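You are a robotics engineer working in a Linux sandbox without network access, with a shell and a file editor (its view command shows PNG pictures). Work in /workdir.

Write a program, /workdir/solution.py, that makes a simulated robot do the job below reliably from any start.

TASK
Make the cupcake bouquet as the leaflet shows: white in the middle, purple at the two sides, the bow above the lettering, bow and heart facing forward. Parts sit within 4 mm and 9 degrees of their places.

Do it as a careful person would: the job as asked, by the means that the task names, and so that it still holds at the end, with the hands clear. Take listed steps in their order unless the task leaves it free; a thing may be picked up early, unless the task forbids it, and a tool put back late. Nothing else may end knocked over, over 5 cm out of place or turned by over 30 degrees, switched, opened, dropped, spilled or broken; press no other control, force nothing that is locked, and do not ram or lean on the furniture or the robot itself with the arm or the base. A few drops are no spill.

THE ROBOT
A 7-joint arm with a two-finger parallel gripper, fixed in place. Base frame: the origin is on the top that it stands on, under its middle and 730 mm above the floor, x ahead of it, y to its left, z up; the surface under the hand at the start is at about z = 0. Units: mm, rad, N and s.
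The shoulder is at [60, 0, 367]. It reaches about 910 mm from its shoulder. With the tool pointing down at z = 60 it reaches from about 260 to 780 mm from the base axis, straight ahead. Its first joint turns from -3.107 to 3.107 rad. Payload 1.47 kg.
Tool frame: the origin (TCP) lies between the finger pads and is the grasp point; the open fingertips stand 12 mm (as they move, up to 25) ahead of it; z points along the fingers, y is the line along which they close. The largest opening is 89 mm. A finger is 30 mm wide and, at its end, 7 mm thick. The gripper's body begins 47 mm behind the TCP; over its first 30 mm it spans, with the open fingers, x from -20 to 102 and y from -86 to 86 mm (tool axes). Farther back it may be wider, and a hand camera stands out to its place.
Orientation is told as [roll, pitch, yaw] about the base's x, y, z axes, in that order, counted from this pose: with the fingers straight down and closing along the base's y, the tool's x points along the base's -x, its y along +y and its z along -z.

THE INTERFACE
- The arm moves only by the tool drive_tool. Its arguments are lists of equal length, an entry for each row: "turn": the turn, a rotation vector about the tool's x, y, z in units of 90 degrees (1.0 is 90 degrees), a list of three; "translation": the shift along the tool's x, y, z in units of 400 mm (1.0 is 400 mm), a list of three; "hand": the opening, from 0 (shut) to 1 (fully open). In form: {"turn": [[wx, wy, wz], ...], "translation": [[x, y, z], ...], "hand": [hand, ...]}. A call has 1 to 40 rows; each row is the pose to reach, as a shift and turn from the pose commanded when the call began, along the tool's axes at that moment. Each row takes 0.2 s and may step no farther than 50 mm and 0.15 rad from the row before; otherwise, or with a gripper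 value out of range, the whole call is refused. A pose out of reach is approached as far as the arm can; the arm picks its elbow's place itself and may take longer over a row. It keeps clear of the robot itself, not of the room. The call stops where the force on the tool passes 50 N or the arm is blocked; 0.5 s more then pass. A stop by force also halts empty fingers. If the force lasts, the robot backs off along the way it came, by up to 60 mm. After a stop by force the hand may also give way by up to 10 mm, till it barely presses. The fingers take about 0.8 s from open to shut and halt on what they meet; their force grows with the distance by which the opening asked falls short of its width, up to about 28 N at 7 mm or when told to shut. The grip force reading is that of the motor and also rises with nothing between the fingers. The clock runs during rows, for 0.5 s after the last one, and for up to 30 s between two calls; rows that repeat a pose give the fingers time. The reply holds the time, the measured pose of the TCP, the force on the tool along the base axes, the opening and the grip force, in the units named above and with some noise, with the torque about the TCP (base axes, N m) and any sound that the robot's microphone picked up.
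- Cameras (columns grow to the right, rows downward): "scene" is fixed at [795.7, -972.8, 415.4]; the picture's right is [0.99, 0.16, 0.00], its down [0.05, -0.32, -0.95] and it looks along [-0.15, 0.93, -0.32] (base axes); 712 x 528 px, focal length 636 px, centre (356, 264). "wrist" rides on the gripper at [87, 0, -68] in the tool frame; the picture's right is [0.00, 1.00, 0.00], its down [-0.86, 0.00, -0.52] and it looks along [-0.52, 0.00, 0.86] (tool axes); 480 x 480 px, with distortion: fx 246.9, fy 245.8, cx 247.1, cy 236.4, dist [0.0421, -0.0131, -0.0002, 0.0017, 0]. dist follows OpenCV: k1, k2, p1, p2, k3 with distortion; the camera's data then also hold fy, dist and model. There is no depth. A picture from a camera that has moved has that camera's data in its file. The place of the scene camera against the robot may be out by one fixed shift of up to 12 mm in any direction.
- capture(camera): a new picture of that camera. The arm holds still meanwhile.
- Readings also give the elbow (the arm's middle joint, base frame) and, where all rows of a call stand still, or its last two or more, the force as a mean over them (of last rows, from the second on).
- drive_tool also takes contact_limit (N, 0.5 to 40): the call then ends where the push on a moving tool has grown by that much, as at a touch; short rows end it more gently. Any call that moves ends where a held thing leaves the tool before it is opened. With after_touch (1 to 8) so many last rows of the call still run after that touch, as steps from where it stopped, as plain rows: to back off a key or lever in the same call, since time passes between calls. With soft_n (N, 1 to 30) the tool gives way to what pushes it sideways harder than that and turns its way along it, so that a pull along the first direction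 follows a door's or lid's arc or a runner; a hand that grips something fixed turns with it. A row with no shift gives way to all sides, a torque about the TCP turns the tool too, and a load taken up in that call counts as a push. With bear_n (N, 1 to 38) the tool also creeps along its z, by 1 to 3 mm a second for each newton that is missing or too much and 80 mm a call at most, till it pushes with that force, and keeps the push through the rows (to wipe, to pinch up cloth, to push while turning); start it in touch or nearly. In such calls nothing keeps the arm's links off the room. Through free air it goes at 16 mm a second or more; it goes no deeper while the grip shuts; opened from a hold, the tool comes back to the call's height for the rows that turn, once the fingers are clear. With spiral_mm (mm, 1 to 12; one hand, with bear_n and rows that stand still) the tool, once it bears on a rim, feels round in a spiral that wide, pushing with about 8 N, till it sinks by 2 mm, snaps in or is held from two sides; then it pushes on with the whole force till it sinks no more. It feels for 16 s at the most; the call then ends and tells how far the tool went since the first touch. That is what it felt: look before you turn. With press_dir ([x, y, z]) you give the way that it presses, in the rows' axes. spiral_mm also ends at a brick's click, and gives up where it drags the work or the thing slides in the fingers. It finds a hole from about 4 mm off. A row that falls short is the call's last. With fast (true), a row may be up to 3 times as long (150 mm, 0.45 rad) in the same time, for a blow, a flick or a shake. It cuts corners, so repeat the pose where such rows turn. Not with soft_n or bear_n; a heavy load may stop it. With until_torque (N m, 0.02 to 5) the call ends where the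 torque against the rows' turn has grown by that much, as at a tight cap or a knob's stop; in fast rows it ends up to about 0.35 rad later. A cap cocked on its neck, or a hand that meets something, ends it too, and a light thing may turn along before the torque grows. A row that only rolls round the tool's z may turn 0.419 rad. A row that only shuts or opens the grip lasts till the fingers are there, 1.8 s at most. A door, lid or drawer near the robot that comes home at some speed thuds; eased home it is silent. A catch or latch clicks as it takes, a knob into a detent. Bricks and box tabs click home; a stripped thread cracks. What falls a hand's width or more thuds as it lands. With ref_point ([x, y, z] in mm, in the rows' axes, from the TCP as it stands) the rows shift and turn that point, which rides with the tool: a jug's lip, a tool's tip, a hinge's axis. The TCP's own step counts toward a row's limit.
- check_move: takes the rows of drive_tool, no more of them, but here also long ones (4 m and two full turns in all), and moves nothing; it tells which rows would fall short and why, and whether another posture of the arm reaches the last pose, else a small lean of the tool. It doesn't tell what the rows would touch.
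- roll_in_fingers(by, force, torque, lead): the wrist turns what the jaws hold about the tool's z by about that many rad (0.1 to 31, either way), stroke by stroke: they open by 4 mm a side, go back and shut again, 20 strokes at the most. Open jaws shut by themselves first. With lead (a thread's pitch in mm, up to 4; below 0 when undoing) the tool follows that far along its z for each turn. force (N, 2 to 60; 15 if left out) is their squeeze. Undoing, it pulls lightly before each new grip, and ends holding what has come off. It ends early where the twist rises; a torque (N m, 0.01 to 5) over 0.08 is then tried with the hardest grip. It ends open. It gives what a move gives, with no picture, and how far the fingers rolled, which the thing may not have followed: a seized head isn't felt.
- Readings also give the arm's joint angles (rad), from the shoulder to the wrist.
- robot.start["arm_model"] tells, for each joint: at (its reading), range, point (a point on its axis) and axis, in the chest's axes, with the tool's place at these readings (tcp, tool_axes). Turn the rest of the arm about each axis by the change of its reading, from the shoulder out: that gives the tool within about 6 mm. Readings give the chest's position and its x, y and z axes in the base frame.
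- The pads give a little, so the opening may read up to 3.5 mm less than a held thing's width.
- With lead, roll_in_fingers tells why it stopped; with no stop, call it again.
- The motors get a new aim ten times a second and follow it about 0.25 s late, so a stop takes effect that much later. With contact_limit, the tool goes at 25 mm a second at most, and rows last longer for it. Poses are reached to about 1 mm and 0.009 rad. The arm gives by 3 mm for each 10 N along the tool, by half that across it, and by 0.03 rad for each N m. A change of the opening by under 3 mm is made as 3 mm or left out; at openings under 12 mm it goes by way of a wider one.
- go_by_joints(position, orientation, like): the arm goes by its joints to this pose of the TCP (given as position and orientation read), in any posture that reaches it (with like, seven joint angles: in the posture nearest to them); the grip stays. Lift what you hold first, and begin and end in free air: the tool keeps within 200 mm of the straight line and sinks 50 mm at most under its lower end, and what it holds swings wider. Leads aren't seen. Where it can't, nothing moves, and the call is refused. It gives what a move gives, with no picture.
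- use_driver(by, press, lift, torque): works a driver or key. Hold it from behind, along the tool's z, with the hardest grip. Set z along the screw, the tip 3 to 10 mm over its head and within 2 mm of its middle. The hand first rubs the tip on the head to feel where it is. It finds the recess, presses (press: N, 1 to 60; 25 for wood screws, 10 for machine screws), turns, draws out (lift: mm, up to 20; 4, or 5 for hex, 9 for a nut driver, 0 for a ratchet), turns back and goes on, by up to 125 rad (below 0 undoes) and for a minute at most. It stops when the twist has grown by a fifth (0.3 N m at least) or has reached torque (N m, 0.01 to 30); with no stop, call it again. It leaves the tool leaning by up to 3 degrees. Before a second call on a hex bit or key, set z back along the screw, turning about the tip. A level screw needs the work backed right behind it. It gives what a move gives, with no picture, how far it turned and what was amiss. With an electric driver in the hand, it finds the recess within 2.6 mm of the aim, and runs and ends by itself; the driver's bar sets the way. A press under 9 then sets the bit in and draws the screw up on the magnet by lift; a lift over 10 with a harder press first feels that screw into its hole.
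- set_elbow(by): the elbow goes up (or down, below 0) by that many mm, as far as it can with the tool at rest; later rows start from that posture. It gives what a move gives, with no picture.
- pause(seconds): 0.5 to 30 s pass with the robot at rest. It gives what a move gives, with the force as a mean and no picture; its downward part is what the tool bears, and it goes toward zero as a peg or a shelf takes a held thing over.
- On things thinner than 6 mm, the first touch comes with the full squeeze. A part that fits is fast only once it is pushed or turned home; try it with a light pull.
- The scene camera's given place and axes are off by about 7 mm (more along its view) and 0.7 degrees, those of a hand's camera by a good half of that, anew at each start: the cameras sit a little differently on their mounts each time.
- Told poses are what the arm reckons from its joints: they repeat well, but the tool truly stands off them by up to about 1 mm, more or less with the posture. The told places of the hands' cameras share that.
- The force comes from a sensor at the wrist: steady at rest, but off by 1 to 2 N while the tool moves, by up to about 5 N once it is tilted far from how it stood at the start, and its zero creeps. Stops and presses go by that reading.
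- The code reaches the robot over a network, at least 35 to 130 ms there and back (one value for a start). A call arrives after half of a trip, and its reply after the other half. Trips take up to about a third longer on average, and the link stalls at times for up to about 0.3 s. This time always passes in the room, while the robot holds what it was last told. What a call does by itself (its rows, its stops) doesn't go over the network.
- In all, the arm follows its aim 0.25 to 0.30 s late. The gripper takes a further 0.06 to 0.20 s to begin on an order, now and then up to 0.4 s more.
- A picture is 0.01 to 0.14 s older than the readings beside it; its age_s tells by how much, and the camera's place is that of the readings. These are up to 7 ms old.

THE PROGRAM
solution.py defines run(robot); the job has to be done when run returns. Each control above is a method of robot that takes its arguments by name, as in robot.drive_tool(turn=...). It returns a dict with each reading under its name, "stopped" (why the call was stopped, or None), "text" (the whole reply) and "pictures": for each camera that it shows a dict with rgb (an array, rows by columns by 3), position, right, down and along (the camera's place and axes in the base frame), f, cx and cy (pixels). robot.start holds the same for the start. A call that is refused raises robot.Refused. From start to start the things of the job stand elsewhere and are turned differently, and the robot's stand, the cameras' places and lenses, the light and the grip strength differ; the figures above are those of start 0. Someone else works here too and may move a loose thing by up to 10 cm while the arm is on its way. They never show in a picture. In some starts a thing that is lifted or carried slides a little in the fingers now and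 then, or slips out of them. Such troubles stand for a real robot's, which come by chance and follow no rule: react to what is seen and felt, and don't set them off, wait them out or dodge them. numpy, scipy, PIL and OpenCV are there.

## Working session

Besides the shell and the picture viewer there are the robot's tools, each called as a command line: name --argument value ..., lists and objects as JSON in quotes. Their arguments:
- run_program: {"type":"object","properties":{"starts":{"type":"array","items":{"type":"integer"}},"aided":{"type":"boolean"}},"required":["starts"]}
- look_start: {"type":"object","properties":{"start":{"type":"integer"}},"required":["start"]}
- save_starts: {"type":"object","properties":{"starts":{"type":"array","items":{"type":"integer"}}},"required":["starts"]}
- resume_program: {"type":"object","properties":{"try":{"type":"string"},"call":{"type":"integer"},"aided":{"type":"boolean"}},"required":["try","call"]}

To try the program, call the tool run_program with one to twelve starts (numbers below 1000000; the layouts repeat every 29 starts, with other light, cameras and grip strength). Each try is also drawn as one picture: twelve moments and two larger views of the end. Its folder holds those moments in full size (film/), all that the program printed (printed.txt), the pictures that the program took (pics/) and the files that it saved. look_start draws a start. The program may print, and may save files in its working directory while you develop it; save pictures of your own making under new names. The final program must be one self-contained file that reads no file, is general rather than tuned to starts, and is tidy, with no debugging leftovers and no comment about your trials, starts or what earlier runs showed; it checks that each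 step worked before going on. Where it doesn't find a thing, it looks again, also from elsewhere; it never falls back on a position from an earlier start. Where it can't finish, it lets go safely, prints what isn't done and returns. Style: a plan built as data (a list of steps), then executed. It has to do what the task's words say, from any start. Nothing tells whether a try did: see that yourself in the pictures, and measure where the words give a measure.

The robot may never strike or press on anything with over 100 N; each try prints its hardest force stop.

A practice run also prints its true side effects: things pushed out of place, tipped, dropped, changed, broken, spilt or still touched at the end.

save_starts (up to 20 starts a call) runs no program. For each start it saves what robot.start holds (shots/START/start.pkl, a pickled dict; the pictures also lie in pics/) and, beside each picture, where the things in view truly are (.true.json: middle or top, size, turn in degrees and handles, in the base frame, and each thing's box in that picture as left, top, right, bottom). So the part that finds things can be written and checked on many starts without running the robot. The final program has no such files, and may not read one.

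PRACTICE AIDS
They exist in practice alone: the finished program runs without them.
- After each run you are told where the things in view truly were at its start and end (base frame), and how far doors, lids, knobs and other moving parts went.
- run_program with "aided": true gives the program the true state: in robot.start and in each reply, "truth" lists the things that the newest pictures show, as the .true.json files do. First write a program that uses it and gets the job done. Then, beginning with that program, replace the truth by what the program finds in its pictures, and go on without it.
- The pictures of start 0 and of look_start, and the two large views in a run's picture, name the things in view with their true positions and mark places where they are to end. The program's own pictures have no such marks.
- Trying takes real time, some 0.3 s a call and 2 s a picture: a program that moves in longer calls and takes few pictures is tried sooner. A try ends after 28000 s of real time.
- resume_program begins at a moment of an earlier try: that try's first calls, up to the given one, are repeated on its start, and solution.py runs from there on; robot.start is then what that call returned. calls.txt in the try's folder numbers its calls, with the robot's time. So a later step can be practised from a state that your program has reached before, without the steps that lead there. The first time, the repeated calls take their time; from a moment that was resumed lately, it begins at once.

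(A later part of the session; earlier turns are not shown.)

```bash
cd /workdir && cat src/40_vision.py src/50_search.py
```

```text
# ---------------------------------------------------------------- pictures

COLOURS = {  # hue and its spread in degrees, then the saturations from which it counts at all and in full
    'green': (138, 30, 0.12, 0.3), 'olive': (90, 22, 0.18, 0.3), 'leaf': (120, 45, 0.14, 0.26),
    'pink': (335, 20, 0.12, 0.3), 'red': (357, 13, 0.4, 0.58), 'purple': (272, 27, 0.12, 0.28),
    'wood': (35, 15, 0.28, 0.45), 'golden': (38, 17, 0.25, 0.62)}


def likeness(rgb, colour):
    """How well white-balanced pixels match a named colour, from 0 to 1."""
    pixels = np.ascontiguousarray(rgb, np.float32).reshape(1, -1, 3)
    hue, saturation, value = cv2.cvtColor(pixels, cv2.COLOR_RGB2HSV)[0].T.reshape((3,) + rgb.shape[:-1])
    if colour == 'white':
        return np.clip((0.33 - saturation) / 0.12, 0, 1) * np.clip((value - 55) / 30, 0, 1)
    if colour == 'black':
        return np.clip((0.4 - saturation) / 0.12, 0, 1) * np.clip((130 - value) / 70, 0, 1)
    centre, spread, low, high = COLOURS[colour]
    off = np.abs((hue - centre + 180) % 360 - 180)
    return (np.clip((spread - off) / 10 + 0.5, 0, 1) * np.clip((saturation - low) / (high - low), 0, 1)
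            * np.clip(saturation * value / 5 - 1, 0, 1))


def camera_pose(picture):
    axes = np.c_[picture['right'], picture['down'], picture['along']]
    return pose(picture['position'], Rotation.from_matrix(axes).as_matrix())


class Lens:
    """What holds for all pictures of the wrist camera: its mount, its colour cast and its errors."""

    def __init__(self, picture, mount):
        self.mount = mount
        self.focal = np.array([picture['f'], picture['fy']])
        self.centre = np.array([picture['cx'], picture['cy']])
        self.distortion = picture['dist']
        self.error = np.r_[np.zeros(6), -0.003, -0.5, -0.5]  # shift, turn, focal length, centre
        self.doubt = np.diag([3, 3, 4, 0.007, 0.007, 0.007, 0.003, 0.7, 0.7])
        pixels = cv2.blur(picture['rgb'].astype(np.float32), (5, 5))[:280].reshape(-1, 3) + 1
        tints = (pixels / pixels.mean(1, keepdims=True))[(pixels.max(1) < 250) & (pixels.min(1) > 0.7 * pixels.max(1))]
        shared = [(np.abs(tints[::20] - tint).max(1) < 0.02).sum() for tint in tints[::500]]
        self.cast = np.median(tints[np.abs(tints - tints[::500][np.argmax(shared)]).max(1) < 0.04], 0)  # the grey table

    def project(self, camera, points, error=None):
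        """Pixels of points, far off the picture for those that are out of sight."""
        error = self.error if error is None else error
        axes = camera[:3, :3] @ cv2.Rodrigues(error[3:6])[0]
        local = (points - apply(camera, error[:3])) @ axes
        depth = np.maximum(local[..., 2], np.hypot(local[..., 0], local[..., 1]) / 8 + 1e-6)
        x, y = local[..., 0] / depth, local[..., 1] / depth
        k1, k2, p1, p2, k3 = self.distortion
        r = np.minimum(x * x + y * y, 2.2)
        gain = 1 + r * (k1 + r * (k2 + r * k3))
        bent = np.stack([x * gain + 2 * p1 * x * y + p2 * (r + 2 * x * x),
                         y * gain + 2 * p2 * x * y + p1 * (r + 2 * y * y)], -1)
        return bent * self.focal * (1 + error[6]) + self.centre + error[7:9]


def gripper_shapes(opening):
    """Convex pieces, in tool axes, of what the wrist camera sees of the gripper."""
    half, tip = opening / 2, fingertip(opening)
    end = block((-15, 15), (half, half + 8), [tip])
    root = block((-15, 15), (half, half + 12), [tip - 40])
    joint = block((-16, 16), (half, half + 24), (tip - 38, tip - 62))
    knuckle = block((-16, 16), (half + 20, half + 46), (tip - 72, tip - 95))
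    side = [np.r_[end, root], np.r_[joint, knuckle], np.r_[joint, block((-16, 16), (8, 30), [-50])]]
    return side + [points * (1, -1, 1) for points in side] + [block((-24, 26), (-75, 75), (-46, -68))]


def paint(canvas, pixels, value):
    cv2.fillConvexPoly(canvas, cv2.convexHull(np.round(pixels * 16).astype(np.int32)), value, shift=4)


def sample(image, pixels, smooth=True):
    grid = pixels.astype(np.float32).reshape(len(pixels), -1, 2)
    found = cv2.remap(image, grid, None, cv2.INTER_LINEAR if smooth else cv2.INTER_NEAREST)
    return found.reshape(pixels.shape[:-1] + image.shape[2:])


class View:
    """One picture of the wrist camera; given the opening, the gripper is masked out."""

    def __init__(self, picture, lens, opening=None):
        self.lens, self.camera = lens, camera_pose(picture)
        self.eye = self.camera[:3, 3]
        self.tool = self.camera @ inv(lens.mount)
        self.rgb = cv2.GaussianBlur(picture['rgb'].astype(np.float32), (0, 0), 0.6) / lens.cast
        free = np.ones(self.rgb.shape[:2], np.uint8)
        for points in gripper_shapes(opening) if opening is not None else ():
            paint(free, self.project(apply(self.tool, points)), 0)
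        self.free = cv2.erode(free, np.ones((3, 3)), borderValue=0)

    def project(self, points, error=None):
        return self.lens.project(self.camera, points, error)

    def shows(self, point):
        return bool(sample(self.free, self.project(point[None]), smooth=False)[0])

    def without(self, things):
        """The same view with these things masked out."""
        view = copy.copy(self)
        view.free = self.free.copy()
        for thing in things:
            if unit(thing.middle - self.eye) @ self.camera[:3, 2] > 0.3:
                for part in thing.kind.parts:
                    paint(view.free, self.project(apply(thing.pose, part.points)), 0)
        view.free = cv2.erode(view.free, np.ones((5, 5)))
        return view

    def layers(self, thing, others):
        """Which part each pixel shows: 0 if unknown, 1 for the background, 2 + i for part i of the thing."""
        sight = thing.middle - self.eye
        stack = []
        for other in [thing] + others:
            line = other.middle - self.eye
            if angle_between(sight, line) > 1.3 * (thing.kind.radius / norm(sight) + other.kind.radius / norm(line)):
                continue
            rank = 0
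            for i, part in enumerate(other.kind.parts):
                centre = apply(other.pose, part.centre)
                if part.facing is None:
                    rank = centre[2] - 0.3 * norm(centre - self.eye) + part.layer
                elif unit(self.eye - centre) @ other.pose[:3, :3] @ part.facing < 0.1 + 2.5 / part.radius:
                    continue
                stack.append((rank, 2 + i if other is thing else 0, apply(other.pose, part.points)))
        canvas, begun = np.ones_like(self.free), False
        for _, label, points in sorted(stack, key=lambda entry: entry[0]):
            begun = begun or label > 0
            if begun:
                paint(canvas, self.project(points), label)
        return canvas * self.free


# ---------------------------------------------------------------- fitting shapes to pictures

Edges = namedtuple('Edges', 'view points normals pixels found')


def outline(view, thing, part):
    """Points along a part's outline, in the thing's frame, with their outward directions in the picture."""
    pixels = view.project(apply(thing.pose, part.points))
    ring = cv2.convexHull(pixels.astype(np.float32), returnPoints=False)[:, 0]
    after = np.roll(ring, -1)
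    sides = pixels[after] - pixels[ring]
    ends = np.r_[0, np.cumsum(norm(sides, axis=1) + 1e-9)]
    count = int(np.clip(ends[-1] / 3, 14, 70))
    side, share = np.divmod(np.interp((np.arange(count) + 0.5) / count * ends[-1], ends, np.arange(len(ends))), 1)
    side, share = side.astype(int), share[:, None]
    points = part.points[ring[side]] * (1 - share) + part.points[after[side]] * share
    return points, unit(sides[side, ::-1] * (1, -1))


def edge_strength(profiles, colour):
    """How much each place on colour profiles, running outward in half pixels, looks like a part's edge."""
    slope = profiles[:, 5:-3] - profiles[:, 3:-5]
    if colour == 'hollow':
        return np.maximum(slope[..., 1], 0) * likeness(profiles[:, 6:-2], 'green') * 2
    match, contrast = likeness(profiles, colour), norm(slope, axis=2)
    if colour in COLOURS:
        tint = np.cos(COLOURS[colour][0] * DEG - around(3))
        contrast = np.maximum(0.3 * contrast - slope @ tint, 0.2 * contrast)
    return contrast * np.maximum(match[:, :-8] - match[:, 8:] * (0.85 if colour == 'white' else 1), 0)


def find_edges(view, thing, others, reach):
    """Seeks the visible outline of a thing up to `reach` mm from where its pose puts it."""
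    canvas = view.layers(thing, others)
    colours = np.array(['unknown', 'background'] + [str(part.colour) for part in thing.kind.parts])
    span = max(2.0, reach * view.lens.focal[0] / norm(thing.middle - view.eye))
    steps = np.arange(-round(2 * span) - 4, round(2 * span) + 5) / 2
    rows = [(np.zeros((0, 3)), np.zeros((0, 2)), np.zeros((0, 2)), np.zeros(0, bool))]
    for i, part in enumerate(thing.kind.parts):
        if not part.traced:
            continue
        points, normals = outline(view, thing, part)
        pixels = view.project(apply(thing.pose, points))
        inside, outside = (sample(canvas, pixels + normals * s, smooth=False) for s in (-1.0, 2.5))
        own = (inside == 2 + i) | ((inside == 3 + i) & (colours[inside] == 'hollow'))
        seen = own & (outside > 0) & (colours[outside] != part.colour) & (colours[outside] != 'hollow')
        if part.colour == 'hollow':
            seen &= outside > 1  # a rim thinner than this is not resolved
        if not seen.any():
            continue
        points, normals, pixels = points[seen], normals[seen], pixels[seen]
        strength = edge_strength(sample(view.rgb, pixels[:, None] + normals[:, None] * steps[:, None]), part.colour)
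        before, peak, after = strength[:, :-2], strength[:, 1:-1], strength[:, 2:]
        worth = np.sqrt(peak) * (peak >= before) * (peak >= after) * (peak > 1.5) / (1 + (steps[5:-5] / span) ** 2)
        best = np.arange(len(points)), worth.argmax(1)
        offset = steps[5:-5][best[1]] + (after - before)[best] / np.maximum(4 * (2 * peak - before - after)[best], 1e-3)
        found = worth[best] > 0
        rows.append((points, normals, pixels + normals * (offset * found)[:, None], found))
    return Edges(view, *(np.concatenate(column) for column in zip(*rows)))


def misses(edges, at, error=None):
    """How many pixels the edges that were found lie off the outline of a thing at the given pose."""
    return np.concatenate([((e.view.project(apply(at, e.points), error) - e.pixels) * e.normals).sum(1)[e.found]
                           for e in edges] + [np.zeros(0)])


def fit(thing, views, others, spread, reach, frame=None, calibrate=False):
    """The thing, moved so that its outlines lie on the edges in the views.

    `spread` tells how far it may be off, as a shift and a turn in its own axes or those of `frame`.
    With `calibrate`, the errors of the lens are estimated along with it.
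    """
    if not views:
        return thing
    lens = views[0].lens
    pivot = pose(thing.kind.middle, np.eye(3) if frame is None else (inv(thing.pose) @ frame)[:3, :3])
    state, error = np.zeros(15 if calibrate else 6), lens.error
    certainty = np.eye(len(state))

    def placed(x):
        return thing.pose @ pivot @ twist(x[:6] * spread) @ inv(pivot)

    def residuals(x):
        return misses(edges, placed(x), error + lens.doubt @ x[6:] if calibrate else None)

    for _ in range(14):
        edges = [find_edges(view, Thing(thing.kind, placed(state)), others, reach) for view in views]
        miss = residuals(state)
        if len(miss) < 8:
            break
        slopes = np.stack([(residuals(state + 0.01 * step) - miss) * 100 for step in np.eye(len(state))], 1)
        change, left = np.zeros(len(state)), miss
        for _ in range(5):
            noise = max(0.4, 0.15 * reach, 1.5 * np.median(np.abs(left)))
            weighted = slopes.T / (4 * (noise ** 2 + left ** 2))
            certainty = weighted @ slopes + np.eye(len(state))
            change = -np.linalg.solve(certainty, weighted @ miss + state)
            left = miss + slopes @ change
        state = state + change
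        if calibrate:
            lens.error = error + lens.doubt @ state[6:]
        moved = np.abs(left - miss).mean()
        if moved < 0.05 and reach < 2:
            break
        reach *= 0.85 if moved > 1 else 0.5
    if calibrate:
        lens.doubt = lens.doubt @ np.linalg.cholesky(inv(certainty)[6:, 6:])
    return Thing(thing.kind, placed(state))


def coverage(thing, views, others):
    """From 0 to 1, how well a thing's visible surface shows each of its colours, and that surface in mm2."""
    matched, area = Counter(), Counter()
    for view in views:
        pixel = (norm(thing.middle - view.eye) / view.lens.focal[0]) ** 2
        canvas = view.layers(thing, others)
        inner = np.flatnonzero(cv2.erode(canvas, np.ones((3, 3))) > 1)
        labels, pixels = canvas.ravel()[inner], view.rgb.reshape(-1, 3)[inner]
        for label in np.unique(labels):
            colour = thing.kind.parts[label - 2].colour
            if colour:
                colour = colour.replace('hollow', 'green')
                match = likeness(pixels[labels == label], colour)
                matched[colour] += match.sum() * pixel
                area[colour] += len(match) * pixel
    if not area:
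        return 0, 0
    shares = [(matched[colour] + 1) / (area[colour] + 5) for colour in area]
    return np.exp(np.average(np.log(shares), weights=np.sqrt(list(area.values())))), sum(area.values())


def support(thing, views, others):
    """The share of a thing's visible outline that lies on edges in the views."""
    hits = sought = 0
    for view in views:
        edges = find_edges(view, thing, others, 2)
        tolerance = 0.8 * max(1, view.lens.focal[0] / norm(thing.middle - view.eye))
        hits += np.exp(-0.5 * (misses([edges], thing.pose) / tolerance) ** 2).sum()
        sought += len(edges.found)
    return hits / (sought + 3)


def evidence(thing, views, others):
    """From 0 to 1, how well the views bear out that the thing is there."""
    return support(thing, views, others) * coverage(thing, views, others)[0]


def lens_from_fingers(pictures, mount):
    """A lens corrected so that the fully open fingers show where they really are."""
    trials = []
    for picture in pictures:
        lens = Lens(pictures[0], mount)
        view = View(picture, lens)
        fingers = fit(Thing(FINGERS, view.tool), [view], [], (0.2, 0.2, 0.3, 0.003, 0.003, 0.003), 12, calibrate=True)
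        trials.append((support(fingers, [view], []), lens))
    return max(trials, key=lambda trial: trial[0])[1]


# ---------------------------------------------------------------- finding things on the table

CELL = 5.0
GRID = np.stack(np.meshgrid(np.arange(-500, 1060, CELL), np.arange(-1060, 860, CELL)), -1)

DRAWINGS = [(-132, 187, 1), (5, 192, 0.7), (138, 190, 0.6), (-134, 48, 0.35), (3, 57, 1), (138, 72, 1)]  # x, y, darkness
Pattern = namedtuple('Pattern', 'colour size places')
PATTERNS = {  # the patches of colour by which each kind shows up from above
    POT: [Pattern('leaf', 150, [(0, 0, 85)])],
    LEAFLET: [Pattern('leaf', 70, [apply(SHEET, (x, y, 0)) for x, y, darkness in DRAWINGS if darkness > 0.65])],
    RACK: [Pattern('wood', 110, [(x, y, 8) for x in (-135, -45, 45, 135) for y in (-35, 35)])],
    HEART: [Pattern('red', 35, [(0, 0, z)]) for z in (128, 10)],
    BOW: [Pattern('pink', 35, [(0, 0, z)]) for z in (88, 10)],
    PINK: [Pattern('pink', 50, [(0, 0, 36)])],
    PURPLE: [Pattern('purple', 50, [(0, 0, 36)])],
    WHITE: [Pattern('golden', 60, [(0, 0, 12)]), Pattern('white', 50, [(0, 0, 42)])],
    CUP: [Pattern('green', 50, [(0, 0, 28)])]}

RESTS = {  # the ways a part may stand or lie, the usual ones first: tilt in degrees, height of its middle
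    CUP: [(0, 33), (45, 27), (90, 27), (135, 25), (180, 9)],
    HEART: [(0, 128), (90, 8)],
    BOW: [(0, 87), (90, 8)],
    **{kind: [(0, 30), (104, 24), (150, 21)] for kind in CUPCAKES}}

LOOSE = np.array([8, 8, 8, 0.25, 0.25, 0.25])
FLAT = np.array([15, 15, 0.5, 0.002, 0.002, 0.2])
SURE, LIKELY = 0.6, 0.35  # scores of evidence


def consensus(views, colour, height):
    """For each cell of the grid, the share of the views that show the colour at this height."""
    coarse = cv2.resize(GRID, None, fx=0.25, fy=0.25, interpolation=cv2.INTER_AREA)
    points = np.dstack([coarse, np.full(coarse.shape[:2], height)])
    total, count = np.zeros((2,) + GRID.shape[:2], np.float32)
    for view in views:
        pixels = cv2.resize(view.project(points), GRID.shape[1::-1])
        seen = sample(view.free, pixels, smooth=False) > 0
        if seen.any():
            total[seen] += likeness(sample(view.rgb, pixels)[seen], colour)
            count += seen
    return total / np.maximum(count, 2)


def candidates(kind, views, known, count):
    """Poses on the table where the views hint at a thing of this kind, the strongest first."""
    for colour, size, places in PATTERNS[kind]:
        rest = [view.without([t for t in known if t.kind is not RACK or colour == 'golden']) for view in views]
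        disc = cv2.getStructuringElement(cv2.MORPH_ELLIPSE, (2 * round(size / CELL) + 1,) * 2)
        patches = {}
        for z in {round(place[2], -1) for place in places}:
            smooth = cv2.GaussianBlur(consensus(rest, colour, z), (0, 0), size / CELL / 4)
            patches[z] = cv2.morphologyEx(smooth, cv2.MORPH_TOPHAT, disc)
        best, yaws = np.zeros((2,) + GRID.shape[:2], np.float32)
        for yaw in around(72 if len(places) > 1 else 1):
            shifts = -np.round(np.array(places) @ about(2, yaw).T / CELL).astype(int)
            score = np.mean([np.roll(patches[round(p[2], -1)], s[:2], (1, 0)) for p, s in zip(places, shifts)], 0)
            yaws[score > best] = yaw
            best = np.maximum(best, score)
        peaks = (best == cv2.dilate(best, np.ones((7, 7)))) & (best > 0.02) & (norm(GRID - SHOULDER[:2], axis=2) < 1000)
        for i in np.argsort(-best[peaks])[:count]:
            yield pose(np.r_[GRID[peaks][i], 0], about(2, yaws[peaks][i]))


def best_fit(starts, views, others, spread, reach, frame=None):
    fits = [fit(start, views, others, spread, reach, frame) for start in starts]
    return max(((thing, evidence(thing, views, others)) for thing in fits), key=lambda pair: pair[1])


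def lowest(thing):
    return min(apply(thing.pose, part.points)[:, 2].min() for part in thing.kind.parts)


def resting(kind, middle, yaw, tilt):
    return Thing(kind, pose(middle, about(2, yaw) @ about(0, tilt * DEG)) @ pose(-kind.middle))


def settle(kind, place, views, others):
    """The way a part stands or lies near a place that suits the views best, with its score."""
    best = None, 0
    for tilt, height in RESTS[kind]:
        middle = np.r_[place[:2], height]
        seeing = sorted((view for view in views if view.shows(middle)), key=lambda view: norm(view.eye - middle))[:4]
        if kind in PICKS:
            starts = [resting(kind, middle, yaw, tilt) for yaw in around(16)[:16 if tilt else 8]]
        elif tilt % 180:
            starts = [resting(kind, middle, yaw, tilt) for yaw in around(8)]
        else:
            starts = [resting(kind, middle + shift, 0, tilt) for shift in [0, *lathe((10, 0), sides=6)]]
        colours = np.array([coverage(start, seeing, others)[0] for start in starts])
        for i in np.argsort(-colours)[:4]:
            if colours[i] > 0.25 and best[1] < SURE + (0.15 if tilt else 0):
                thing = fit(starts[i], seeing, others, LOOSE, 10)
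                odd = np.interp(angle_between(thing.axis, Z) / DEG, (10, 30, 80, 130), (0, 0.03, 0.03, 0.15))
                score = evidence(thing, seeing, others) - odd
                if -6 < lowest(thing) < 30 and score > best[1]:
                    best = thing, score
        if best[1] > SURE:
            break
    return best


def orient_pot(pot, views, others):
    """Fits a pot of unknown yaw. Its round sockets repeat every 60 degrees, so all six turns are compared."""
    pot, _ = best_fit([Thing(pot.kind, pot.pose @ turn(2, yaw)) for yaw in around(24)[:4]], views, others, FLAT, 12)
    turned = [Thing(pot.kind, pot.pose @ turn(2, yaw)) for yaw in around(6)]
    return best_fit([max(turned, key=lambda thing: evidence(thing, views, others))], views, others, FLAT, 4)


def leaflet_misfit(at, views):
    """How the darkness over the sheet differs from that of its drawings: from 0 for a match to 1 for none."""
    x, y = np.meshgrid(np.arange(-200, 201, 8.0), np.arange(8, 260, 8.0))
    drawn = sum(darkness * (np.hypot((x - cx) / 45, (y - cy) / 40) < 1) for cx, cy, darkness in DRAWINGS)
    points = apply(at @ SHEET, np.dstack([x, y, 0 * x]))
    agreement, weight = 0, 0.3
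    for view in views:
        pixels = view.project(points)
        seen = sample(view.free, pixels, smooth=False) > 0
        if seen.mean() > 0.3 and unit(view.eye - points.mean((0, 1))) @ (at @ SHEET)[:3, 2] > 0.2:
            share = seen.mean() - 0.3
            agreement += share * np.corrcoef(drawn[seen], -sample(view.rgb, pixels).min(2)[seen] + 1e-3 * x[seen])[0, 1]
            weight += share
    return 1 - agreement / weight


def find_leaflet(views, known):
    def placed(at, x):
        return at @ pose((x[0], x[1], 0), about(2, x[2] / 200))

    best = None, 0.65
    for at in candidates(LEAFLET, views, known, 6):
        result = minimize(lambda x: leaflet_misfit(placed(at, x), views), np.zeros(3), method='Nelder-Mead',
                          options=dict(initial_simplex=np.r_[np.eye(3) * 25, np.zeros((1, 3))] - 6, xatol=1, fatol=0.01))
        if result.fun < best[1]:
            best = Thing(LEAFLET, placed(at, result.x)), result.fun
    return best[0]


def find_fixture(kind, views, known, shape=None):
    """The pot or the rack, or None."""
    best = None, LIKELY
    for at in candidates(kind, views, known, 3):
        start = Thing(shape or kind, at)
        seeing = [view for view in views if view.shows(start.middle)]
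        if seeing:
            found = orient_pot(start, seeing, known) if kind is POT else best_fit([start], seeing, known, FLAT, 40)
            best = max(best, found, key=lambda pair: pair[1])
        if best[1] > SURE:
            break
    return best[0]


def find_parts(kind, count, views, known):
    """Up to `count` loose parts of a kind."""
    sure, likely = [], []
    for at in candidates(kind, views, known, count + 5) if count else ():
        if len(sure) < count and all(norm((at[:3, 3] - thing.middle)[:2]) > 25 for thing in sure):
            thing, score = settle(kind, at[:3, 3], views, known + sure)
            if score > LIKELY and all(norm(thing.middle - other.middle) > 25 for other in sure):
                sure.append(thing) if score > SURE else likely.append((score, thing))
    for _, thing in sorted(likely, key=lambda pair: -pair[0]):
        if len(sure) < count and all(norm(thing.middle - other.middle) > 25 for other in sure):
            sure.append(thing)
    return sure
```

```bash
cd /workdir && cat dev/wrap.py dev/env.py dev/w2.py dev/w1.py dev/ed.py dev/build.sh dev/load.py
```

```text
# ======== dev wrapper
import pickle as _pk, time as _time, sys as _sys, traceback as _tb
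_LOG=open('dev.txt','w',buffering=1)
np.set_printoptions(precision=2,suppress=True,linewidth=170)
class Rec:
    def __init__(s,r):
        s._r=r; s.Refused=r.Refused; s.start=r.start; s.log=[('start',{},s._strip(r.start))]; s.pics=1
    def _strip(s,d):
        return {k:({c:{a:b for a,b in p.items() if a!='rgb'} for c,p in v.items()} if k=='pictures' else v) for k,v in d.items()}
    def __getattr__(s,n):
        def f(**k):
            tag='/'.join(x.name for x in _tb.extract_stack()[:-1] if x.filename==_tb.extract_stack()[-1].filename and x.name not in('run','_run','g','picture','look','drive','<module>'))
            try: d=getattr(s._r,n)(**k)
            except s.Refused as e:
                s.log.append((n,k,str(e))); print(len(s.log)-1,'REFUSED',tag,str(e)[:200],np.round(k.get('position',0)),np.round(k.get('like',0),2),file=_LOG); raise
            e=s._strip(d); e['tag']=tag
            J=_JOB[0] if _JOB else None
            if n=='capture' and J:
                s.pics+=1; T=J.table
                e['world']=dict(error=J.lens.error.copy() if J.lens else None,cast=J.lens.cast if J.lens else None,things=[(t.kind.name,t.pose.copy()) for t in [T.pot,T.rack,T.leaflet]+T.loose if t],done=[PLAN.index(x) for x in T.done],held=(J.held.kind.name,J.held.pose.copy()) if J.held else None)
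            s.log.append((n,k,e))
            if d.get('stopped') or d.get('sound'): print(len(s.log)-1,'STOP',tag,d.get('stopped'),d.get('sound'),d.get('force'),file=_LOG)
            return d
        return f
_JOB=[]; _REC=[]
def _fmt(x):
    if isinstance(x,Thing): return f'<{x.kind.name} {x.middle.round(1)} t{angle_between(x.axis,Z)/DEG:.1f}>'
    if isinstance(x,Step): return f'{x.kind.name}@{x.socket}'
    if isinstance(x,Kind): return x.name
    if isinstance(x,(float,np.floating)): return f'{x:.2f}'
    if isinstance(x,(list,tuple)): return '['+' '.join(_fmt(y) for y in x[:8])+']'
    if isinstance(x,np.ndarray): return str(x) if x.size<8 else 'T'+str(x[:3,3].round(1)) if x.shape==(4,4) else 'A'
    if isinstance(x,View): return 'V'
    return str(x)[:60]
def _trace(cls,name):
    f=getattr(cls,name,None)
    if f is None: return
    def g(s,*a,**k):
        t0=_time.process_time()
        try: r=f(s,*a,**k)
        except Exception as e:
            print(f'c{len(_REC[0].log)-1} p{_REC[0].pics-1}',name,_fmt(a),'RAISED',repr(e),file=_LOG); raise
        print(f'c{len(_REC[0].log)-1} p{_REC[0].pics-1}',name,_fmt(a),'->',_fmt(r),f'({_time.process_time()-t0:.1f}s)',file=_LOG)
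        if name=='update': print('    ',_fmt([s.pot,s.rack,s.leaflet]),' '.join(_fmt(t) for t in s.loose),'MISSING' if s.missing(*a[1:]) else '',[k.name for k in s.missing(*a[1:])],file=_LOG)
        return r
    setattr(cls,name,g)
for _n in 'begin attempt approach sight take measure_held insert check_seat put_down find_missing inspect_pot locate_seat review'.split(): _trace(Job,_n)
_trace(Table,'update')
_i0=Job.__init__
def _i(s,r): _i0(s,r); _JOB.append(s)
Job.__init__=_i
_run=run
def run(robot):
    r=Rec(robot); _REC.append(r); t0=_time.time()
    try: _run(r)
    except Exception: _tb.print_exc(file=_LOG); raise
    finally:
        _pk.dump(r.log,open('log.pkl','wb')); print('real',round(_time.time()-t0),'cpu',round(_time.process_time()),'calls',len(r.log),'pics',r.pics,file=_LOG)
import sys,glob,time,os; sys.path.insert(0,'/workdir/dev')
os.environ['OMP_NUM_THREADS']=os.environ['OPENBLAS_NUM_THREADS']='1'
from load import *
for _f in sorted(glob.glob('/workdir/src/*.py')): exec(compile(open(_f).read(),_f,'exec'))
cv2.setNumThreads(1)
def tool_of(d): return pose(d['position'],Rotation.from_euler('xyz',d['orientation']).as_matrix()@DOWN_AXES)
def views_of(run,cal=True):
    L=load(run); d=L[0][2]; mount=inv(tool_of(d))@camera_pose(d['pictures']['wrist']); op=89; V=[]
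    if cal is False: lens=lens_from_fingers([p for t,p in shots(L)[:6]],mount)
    else:
        lens=Lens(d['pictures']['wrist'],mount); lens.error=pickle.load(open('/workdir/v/cal.pkl','rb'))[run][0] if cal is True else cal
    for n,k,d in L:
        if not isinstance(d,dict): continue
        op=d.get('opening',op)
        if 'wrist' in d.get('pictures',{}):
            v=View(d['pictures']['wrist'],lens,op); v.tag=d.get('tag',''); v.truth=d.get('truth',[]); v.pic=d['pictures']['wrist']; v.op=op; V.append(v)
    return lens,V
def draw(v,things,c=None,half=100,k=3,others=[],reach=2,edges=True,gain=1.3):
    u=v.project(np.asarray(c if c is not None else things[0].middle,float)) if half<240 else np.array([240,240.])
    M=np.array([[k,0,-(u[0]-half)*k],[0,k,-(u[1]-half)*k]],float)
    im=cv2.warpAffine(v.pic['rgb']/v.lens.cast*gain+(v.free==0)[...,None]*np.array([0,0,50]),M,(int(2*half*k),)*2,flags=cv2.INTER_CUBIC); im=np.clip(im,0,255).astype(np.uint8)
    def dots(P,col,s):
        for x,y in P@M[:,:2].T+M[:,2]:
            if 0<=x<im.shape[1]-1 and 0<=y<im.shape[0]-1: im[int(y):int(y)+s,int(x):int(x)+s]=col
    for t in things:
        e=find_edges(v,t,[o for o in list(things)+list(others) if o is not t],reach)
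        if edges: dots(e.pixels[e.found],(255,255,0),2)
        dots(v.project(apply(t.pose,e.points)),(255,0,0) if t.kind.name not in('heart','bow','pink cupcake') else (0,0,255),2)
    return im
def true_things(V,name): 
    out={}
    for v in V:
        for t in v.truth:
            if name in t['name']: out[tuple(np.round(np.array(t['centre'][:2])/1).tolist())]=t
    res=[]
    for t in out.values():
        if all(norm(np.subtract(t['centre'],r['centre']))>8 for r in res): res.append(t)
    return res
RUNS=sorted(glob.glob('/workdir/runs/00[78]*'))
_LOG=open(os.devnull,'w')
KINDS={k.name:k for k in (POT,RACK,LEAFLET,CUP,HEART,BOW)+CUPCAKES}
def table_of(w):
    T=Table()
    for n,p in w['things']:
        th=Thing(KINDS[n],p.copy())
        if n in('pot','rack','leaflet'): setattr(T,n,th)
        else: T.loose.append(th)
    T.done=[PLAN[i] for i in w['done']]; return T
from env import *
W=pickle.load(open('v/worlds.pkl','rb')); eye=np.array([87,0,-68.])
for s in (eval(sys.argv[1]) if len(sys.argv)>1 else sorted(W)):
    T=table_of(W[s]); out=[]; t0=time.time(); q=postures([neutral(0)])[0]
    for step in PLAN:
        tg=T.seated(step).pose[None]; U=list(useful_grips(step.kind,tg,T.things()))
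        G=[(best_grip(t,U,eye,T.things(but=t),[]),t) for t in T.loose if t.kind is step.kind]
        ok=[p for p in G if p[0]]
        if not ok: out.append(f'FAIL {step.kind.name} U{len(U)} {[t.middle.round() for g,t in G]}'); [T.forget(t) for g,t in G[:1]]; T.done.append(step); continue
        g,t=min(ok,key=lambda p:p[0].cost); r1=next(routes(q,g.posture,hand_balls(g.opening),T.things()),None); T.forget(t)
        ends,(c,),(h,)=placings(step.kind,g.tool[None],g.hold.width,tg,T.things()); c=c+.15*norm(h-g.posture,axis=1); i=np.nanargmin(c); q=h[i]
        up=postures([pose(Z*LIFT)@t.pose@g.tool],near=g.posture)[0]
        r2=next(routes(up,q,np.r_[hand_balls(g.hold.width),[np.r_[apply(inv(g.tool),z*Z),r] for z,r in BULK[t.kind]]],T.things()),None); T.done.append(step)
        out.append(f"{g.cost:.0f}{'e' if g.hold.turn else ''}{'t' if g.opening-g.hold.width<10 else ''}:{math.asin(np.clip(g.tool[2,0],-1,1))/DEG:.0f}"+(''.join('X' if r is None else "'"*(len(r)-1) for r in (r1,r2))))
    print(s,' '.join(out).replace(':-0',':0').replace(':0',''),round(time.time()-t0),flush=True)
from env import *
W={}
for r in RUNS:
    lens,V=views_of(r); T=Table(); T.update([v for v in V if v.tag=='survey'] if r.endswith('start2') else V); print(r,[k.name for k in T.missing()])
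    W[int(r.split('start')[1])]=dict(things=[(t.kind.name,t.pose) for t in [T.pot,T.rack,T.leaflet]+T.loose if t],done=[])
for r in glob.glob('runs/009*'): W[int(r.split('start')[1])]=pickle.load(open(r+'/log.pkl','rb'))[-1][2]['world']
pickle.dump(W,open('v/worlds.pkl','wb'))
def sub(f,*pairs):
    f='/workdir/'+f; s=open(f).read()
    for a,b in zip(pairs[::2],pairs[1::2]):
        assert a in s,(f,a); s=s.replace(a,b)
    open(f,'w').write(s)
def between(f,a,b,new):
    f='/workdir/'+f; s=open(f).read(); i=s.index(a); j=s.index(b,i) if b else len(s); open(f,'w').write(s[:i]+new+s[j:])
#!/bin/sh
cd /workdir
if [ "$1" = final ]; then cat src/*.py | grep -v 'file=_LOG' > solution.py; else cat src/*.py dev/wrap.py > solution.py; fi
python3 -m py_compile solution.py && rm -rf __pycache__; wc -l solution.py
import pickle,glob,cv2,numpy as np,sys,json,os
sys.path.insert(0,'/workdir/dev')
from sheet import sheet
np.set_printoptions(precision=2,suppress=True,linewidth=170)
def load(run):
    L=pickle.load(open(run+'/log.pkl','rb'))
    files={c:sorted(glob.glob(run+f'/pics/*_{c}.png'),key=lambda f:int(os.path.basename(f).split('_')[0])) for c in('wrist','scene')}
    for n,k,d in L:
        if isinstance(d,dict):
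            for c,p in d.get('pictures',{}).items(): p['rgb']=cv2.imread(files[c].pop(0))[...,::-1].copy()
    return L
def shots(L): return [(d.get('tag',''),d['pictures']['wrist']) for n,k,d in L if isinstance(d,dict) and 'wrist' in d.get('pictures',{})]
if __name__=='__main__':
    S=shots(load(sys.argv[1])); idx=[i for i in eval(sys.argv[2]) if i<len(S)]
    sheet([S[i][1]['rgb'] for i in idx],int(sys.argv[3]),'/workdir/v/s.png',float(sys.argv[4]),[f'{i%len(S)} {S[i][0]}' for i in idx])
```

```bash
cd /workdir && dev/build.sh
```

```text
1494 solution.py
```

run_program --starts '[11,20]' --aided true

```text
start 11: the program ran to its end; ended at 151 s after 112 calls; force stops 0; side effects: cb cup2 is still touched; picture: runs/010_start11/film.png
truly, at the start (base frame, mm): bouquet pot middle [442.0, -74.0, 59.0], turned -135.0 degrees; green stem cup middle [726.0, 307.0, 15.0], turned 149.0 degrees; green stem cup middle [475.0, 322.0, 19.0], turned 139.0 degrees; green stem cup middle [721.0, 113.0, 29.0], turned -133.0 degrees; green stem cup middle [396.0, 229.0, 19.0], turned -72.0 degrees; green stem cup middle [265.0, 89.0, 19.0], turned -51.0 degrees; green stem cup middle [638.0, -21.0, 20.0], turned 138.0 degrees; green stem cup middle [645.0, 111.0, 24.0], turned 20.0 degrees; white rose cupcake middle [175.0, -172.0, 28.0], turned 148.0 degrees; purple rose cupcake middle [230.0, -316.0, 26.0], turned -115.0 degrees; pink rose cupcake middle [211.0, -112.0, 28.0], turned -118.0 degrees; pink rose cupcake middle [101.0, -291.0, 28.0], turned -71.0 degrees; purple rose cupcake middle [292.0, -127.0, 28.0], turned -23.0 degrees; pink rose cupcake middle [138.0, -232.0, 28.0], turned 23.0 degrees; pink rose cupcake middle [417.0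, -243.0, 24.0], turned -7.0 degrees; pink bow pick middle [769.0, 164.0, 55.0], turned -133.0 degrees
truly, at the end (base frame, mm): bouquet pot middle [442.0, -74.0, 59.0], turned -135.0 degrees; green stem cup middle [726.0, 307.0, 15.0], turned 149.0 degrees; green stem cup middle [377.0, -146.0, 164.0], turned 16.0 degrees; green stem cup middle [721.0, 113.0, 29.0], turned -133.0 degrees; green stem cup middle [396.0, 229.0, 19.0], turned -72.0 degrees; green stem cup middle [265.0, 89.0, 19.0], turned -51.0 degrees; green stem cup middle [638.0, -21.0, 20.0], turned 138.0 degrees; green stem cup middle [645.0, 111.0, 24.0], turned 20.0 degrees; white rose cupcake middle [175.0, -172.0, 28.0], turned 148.0 degrees; purple rose cupcake middle [230.0, -316.0, 26.0], turned -115.0 degrees; pink rose cupcake middle [211.0, -112.0, 28.0], turned -118.0 degrees; pink rose cupcake middle [101.0, -291.0, 28.0], turned -71.0 degrees; purple rose cupcake middle [292.0, -127.0, 28.0], turned -23.0 degrees; pink rose cupcake middle [138.0, -232.0, 28.0], turned 23.0 degrees; pink rose cupcake middle [417.0, -243.0, 24.0], turned -7.0 degrees; pink bow pick middle [769.0, 164.0, 55.0], turned -133.0 degrees

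start 20: the program ran to its end; ended at 209 s after 177 calls; force stops 0; side effects: cb cup5 is still touched; picture: runs/010_start20/film.png
truly, at the start (base frame, mm): bouquet pot middle [397.0, -415.0, 59.0], turned 174.0 degrees; green stem cup middle [706.0, -145.0, 19.0], turned 74.0 degrees; green stem cup middle [690.0, -281.0, 29.0], turned -180.0 degrees; green stem cup middle [690.0, -355.0, 29.0], turned -180.0 degrees; green stem cup middle [620.0, -281.0, 29.0], turned -180.0 degrees; green stem cup middle [550.0, -281.0, 29.0], turned -180.0 degrees; green stem cup middle [565.0, -448.0, 19.0], turned 165.0 degrees; green stem cup middle [590.0, -545.0, 19.0], turned 88.0 degrees; white rose cupcake middle [125.0, -267.0, 28.0], turned 98.0 degrees; purple rose cupcake middle [124.0, -494.0, 24.0], turned -72.0 degrees; pink rose cupcake middle [194.0, -257.0, 28.0], turned -168.0 degrees; pink rose cupcake middle [-50.0, -343.0, 27.0], turned 100.0 degrees; purple rose cupcake middle [204.0, -330.0, 28.0], turned -74.0 degrees; pink rose cupcake middle [55.0, -277.0, 28.0], turned -27.0 degrees; pink rose cupcake middle [221.0, -517.0, 24.0], turned 120.0 degrees; pink bow pick middle [760.0, -355.0, 55.0], turned -180.0 degrees
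truly, at the end (base frame, mm): bouquet pot middle [397.0, -415.0, 59.0], turned 174.0 degrees; green stem cup middle [706.0, -145.0, 19.0], turned 74.0 degrees; green stem cup middle [690.0, -280.0, 29.0], turned 180.0 degrees; green stem cup middle [690.0, -354.0, 29.0], turned 180.0 degrees; green stem cup middle [357.0, -472.0, 99.0], turned 140.0 degrees; green stem cup middle [435.0, -509.0, 165.0], turned 122.0 degrees; green stem cup middle [331.0, -411.0, 99.0], turned 97.0 degrees; green stem cup middle [590.0, -545.0, 19.0], turned 88.0 degrees; white rose cupcake middle [125.0, -267.0, 28.0], turned 98.0 degrees; purple rose cupcake middle [124.0, -494.0, 24.0], turned -72.0 degrees; pink rose cupcake middle [194.0, -257.0, 28.0], turned -168.0 degrees; pink rose cupcake middle [-50.0, -343.0, 27.0], turned 100.0 degrees; purple rose cupcake middle [204.0, -330.0, 28.0], turned -74.0 degrees; pink rose cupcake middle [55.0, -277.0, 28.0], turned -27.0 degrees; pink rose cupcake middle [221.0, -517.0, 24.0], turned 120.0 degrees; pink bow pick middle [760.0, -355.0, 55.0], turned 180.0 degrees
```

```bash
cd /workdir && cut -c1-260 runs/010_start20/dev.txt | head -90
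```

```text
c26 p12 update [[V V V V V V V V]] -> None (14.1s)
     [<pot [ 398.1 -418.8   78.8] t0.0> <rack [ 691.9 -318.4    7.7] t0.0> <leaflet [ 224.7 -732.3  130. ] t0.0>] <stem cup [ 592.3 -546.9   26.4] t3.2> <stem cup [ 567.1 -449.5   26.1] t3.5> <stem cup [ 708.7 -144.8   26.3] t4.4> <stem cup [ 553.7 -281.6   35
c26 p12 find_missing [pot] -> None (0.0s)
c32 p15 inspect_pot [] -> [V V V] (0.3s)
c32 p15 begin [] -> None (16.8s)
   grip cost 1.8 w 50 open 66 lean -0 [-0.75  0.97  0.03  1.19 -0.03  0.99  0.03]
c35 p16 sight [<stem cup [ 565.3 -447.5   28.5] t0.0> [V]] -> 0.94 (0.0s)
c35 p16 approach [<stem cup [ 565.3 -447.5   28.5] t0.0> [[[50 0 28.20 [6] [52 42]] A A]]] -> [[1.85 [50 0 28.20 [6] [52 42]] T[ 0.   0.  45.1] 66 [-0.75  0.97  0.03  1.19 -0.03  0.99  0.03]] [V]] (0.2s)
c38 p17 sight [<stem cup [ 565.2 -447.2   27.8] t0.2> [V V]] -> 0.89 (0.0s)
   held 0.84 48.4 [-1.54  0.1   1.29  0.04 -0.32 -0.02]
c42 p18 measure_held [] -> V (0.0s)
c42 p18 take [<stem cup [ 565.2 -447.2   27.8] t0.2> [[[50 0 28.20 [6] [52 42]] A A]]] -> None (0.2s)
   held 0.72 48.4 [-0.38 -0.12  0.51  0.19 -0.15  0.01]
c45 p19 measure_held [] -> V (0.0s)
   pot 0.87 [-0.22  0.03  0.11  0.02  0.    0.06]
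c45 p19 locate_seat [stem cup@right [V]] -> T[ 339.5 -411.6   81.7] (0.0s)
   held 0.73 47.6 [-0.04  0.01  0.36 -0.04  0.01 -0.02]
c47 p20 measure_held [] -> V (0.0s)
   pot 0.84 [-0.31  0.01  0.02  0.01 -0.01  0.02]
c47 p20 locate_seat [stem cup@right [V V]] -> T[ 339.6 -411.6   81.6] (0.0s)
49 STOP execute/attempt/insert/slide stopped in row 5: the force on the tool changed by as much as was asked; the commanded pose now lies on the row's line, as far along as the tool got None [0.2, 0.6, 0.2]
   held 0.73 47.6 [ 0.02 -0.02 -0.    0.02  0.03 -0.04]
c51 p21 measure_held [] -> V (0.0s)
   pot 0.76 [-0.42 -0.19  0.17  0.02  0.02  0.07]
c51 p21 locate_seat [stem cup@right [V V]] -> T[ 339.7 -411.4   81.8] (0.0s)
53 STOP execute/attempt/insert/slide stopped in row 5: the force on the tool changed by as much as was asked; the commanded pose now lies on the row's line, as far along as the tool got None [0.1, 0.6, 0.7]
   held 0.75 47.6 [-0.03  0.02  0.03  0.06 -0.01 -0.02]
c55 p22 measure_held [] -> V (0.0s)
   pot 0.82 [-0.29 -0.09 -0.1   0.    0.01  0.02]
c55 p22 locate_seat [stem cup@right [V V]] -> T[ 339.5 -411.5   81.5] (0.0s)
57 STOP execute/attempt/insert/slide stopped in row 5: the force on the tool changed by as much as was asked; the commanded pose now lies on the row's line, as far along as the tool got None [-0.3, 0.5, 0.0]
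   held 0.73 47.6 [ 0.09 -0.01 -0.09 -0.03  0.04 -0.02]
c59 p23 measure_held [] -> V (0.0s)
   pot 0.85 [-0.26  0.02  0.01 -0.    0.    0.04]
c59 p23 locate_seat [stem cup@right [V V]] -> T[ 339.5 -411.6   81.6] (0.0s)
c63 p23 insert [stem cup@right] -> None (0.4s)
   seat stem cup right score 0.90 off 0.4 tilt 1.7
c64 p24 attempt [stem cup@right] -> None (1.7s)
   grip cost 1.7 w 50 open 66 lean -0 [-0.41  0.79 -0.06  1.49  0.01  0.88 -0.3 ]
c67 p25 sight [<stem cup [ 620.6 -278.9   37.7] t0.0> [V]] -> 0.68 (0.0s)
c67 p25 approach [<stem cup [ 620.6 -278.9   37.7] t0.0> [[[50 0 28.20 [6] [52 42]] A A]]] -> [[1.72 [50 0 28.20 [6] [52 42]] T[ 0.   0.  45.1] 66 [-0.41  0.79 -0.06  1.49  0.01  0.88 -0.3 ]] [V]] (0.2s)
c70 p26 sight [<stem cup [ 620.  -279.2   37.2] t0.1> [V V]] -> 0.58 (1.5s)
   held 0.82 48.8 [-1.12  0.08  0.6   0.09 -0.68  0.01]
c74 p27 measure_held [] -> V (0.0s)
c74 p27 take [<stem cup [ 620.  -279.2   37.2] t0.1> [[[50 0 28.20 [6] [52 42]] A A]]] -> None (1.7s)
   held 0.85 48.8 [ 0.2  -0.04 -0.    0.3   0.37 -0.02]
c77 p28 measure_held [] -> V (0.0s)
   pot 0.83 [ 0.71  0.52 -0.22  0.01 -0.02  0.01]
c77 p28 locate_seat [stem cup@back right [V]] -> T[ 362.  -465.1   81.5] (0.0s)
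   held 0.80 48.8 [-0.1  -0.04  0.07  0.16 -0.16 -0.02]
c79 p29 measure_held [] -> V (0.0s)
   pot 0.69 [ 0.96  0.16 -0.08  0.01  0.    0.31]
c79 p29 locate_seat [stem cup@back right [V V]] -> T[ 362.  -464.9   81.6] (0.0s)
81 STOP execute/attempt/insert/slide stopped in row 6: the force on the tool changed by as much as was asked; the commanded pose now lies on the row's line, as far along as the tool got None [0.0, 0.6, 0.0]
   held 0.79 48.8 [ 0.07 -0.01 -0.07  0.11  0.09  0.  ]
c83 p30 measure_held [] -> V (0.0s)
   pot 0.68 [0.23 0.36 0.22 0.02 0.01 0.17]
c83 p30 locate_seat [stem cup@back right [V V]] -> T[ 362.6 -465.1   81.9] (0.0s)
85 STOP execute/attempt/insert/slide stopped in row 5: the force on the tool changed by as much as was asked; the commanded pose now lies on the row's line, as far along as the tool got None [-0.6, 0.5, 0.2]
   held 0.80 48.8 [-0.01  0.04  0.02  0.05 -0.05 -0.02]
c87 p31 measure_held [] -> V (0.0s)
   pot 0.7 [0.4  0.27 0.18 0.02 0.02 0.24]
c87 p31 locate_seat [stem cup@back right [V V]] -> T[ 362.5 -465.    81.9] (0.0s)
89 STOP execute/attempt/insert/slide stopped in row 7: the force on the tool changed by as much as was asked; the commanded pose now lies on the row's line, as far along as the tool got None [-1.0, 0.9, 0.3]
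   held 0.81 48.8 [ 0.04  0.02 -0.03 -0.    0.02 -0.03]
c91 p32 measure_held [] -> V (0.0s)
   pot 0.7 [0.41 0.36 0.17 0.02 0.01 0.22]
c91 p32 locate_seat [stem cup@back right [V V]] -> T[ 362.4 -465.1   81.9] (0.0s)
c95 p32 insert [stem cup@back right] -> None (0.4s)
   seat stem cup back right score 0.90 off 1.3 tilt 2.0
c96 p33 attempt [stem cup@back right] -> None (3.0s)
   grip cost 2.0 w 50 open 66 lean -15 [-0.57  0.46  0.05  2.2   0.06  0.22 -0.3 ]
c100 p34 sight [<stem cup [ 550.7 -279.6   38.1] t0.1> [V]] -> 0.88 (0.0s)
c100 p34 approach [<stem cup [ 550.7 -279.6   38.1] t0.1> [[[50 0 28.20 [6] [52 42]] A A]]] -> [[1.99 [50 0 28.20 [6] [52 42]] T[-4.2  1.1 44.5] 66 [-0.57  0.46  0.05  2.2   0.06  0.22 -0.3 ]] [V]] (0.2s)
c103 p35 sight [<stem cup [ 550.8 -279.6   38.1] t0.1> [V V]] -> 0.78 (0.0s)
   held 0.71 48.8 [-2.25  0.06  1.88  0.08 -1.75  0.06]
c107 p36 measure_held [] -> V (0.0s)
c107 p36 take [<stem cup [ 550.8 -279.6   38.1] t0.1> [[[50 0 28.20 [6] [52 42]] A A]]] -> None (0.3s)
   held 0.75 48.8 [-0.84  0.04  0.16  0.1  -0.69  0.03]
c110 p37 measure_held [] -> V (0.0s)
   pot 0.78 [-0.06 -0.02 -0.05  0.01 -0.01  0.17]
c110 p37 locate_seat [stem cup@back left [V]] -> T[ 420.7 -470.8   81.6] (0.0s)
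   held 0.66 48.8 [-0.25 -0.01  0.17  0.03 -0.53  0.03]
c112 p38 measure_held [] -> V (0.0s)
   pot 0.71 [-0.03 -0.1  -0.06  0.01 -0.01  0.26]
c112 p38 locate_seat [stem cup@back left [V V]] -> T[ 420.7 -470.7   81.6] (0.0s)
114 STOP execute/attempt/insert/slide stopped in row 6: the force on the tool changed by as much as was asked; the commanded pose now lies on the row's line, as far along as the tool got None [0.0, -0.3, 0.8]
   held 0.67 48.8 [ 0.15 -0.01 -0.14  0.04  0.27  0.02]
c116 p39 measure_held [] -> V (0.0s)
   pot 0.71 [ 0.02 -0.02 -0.09  0.01 -0.02  0.25]
```

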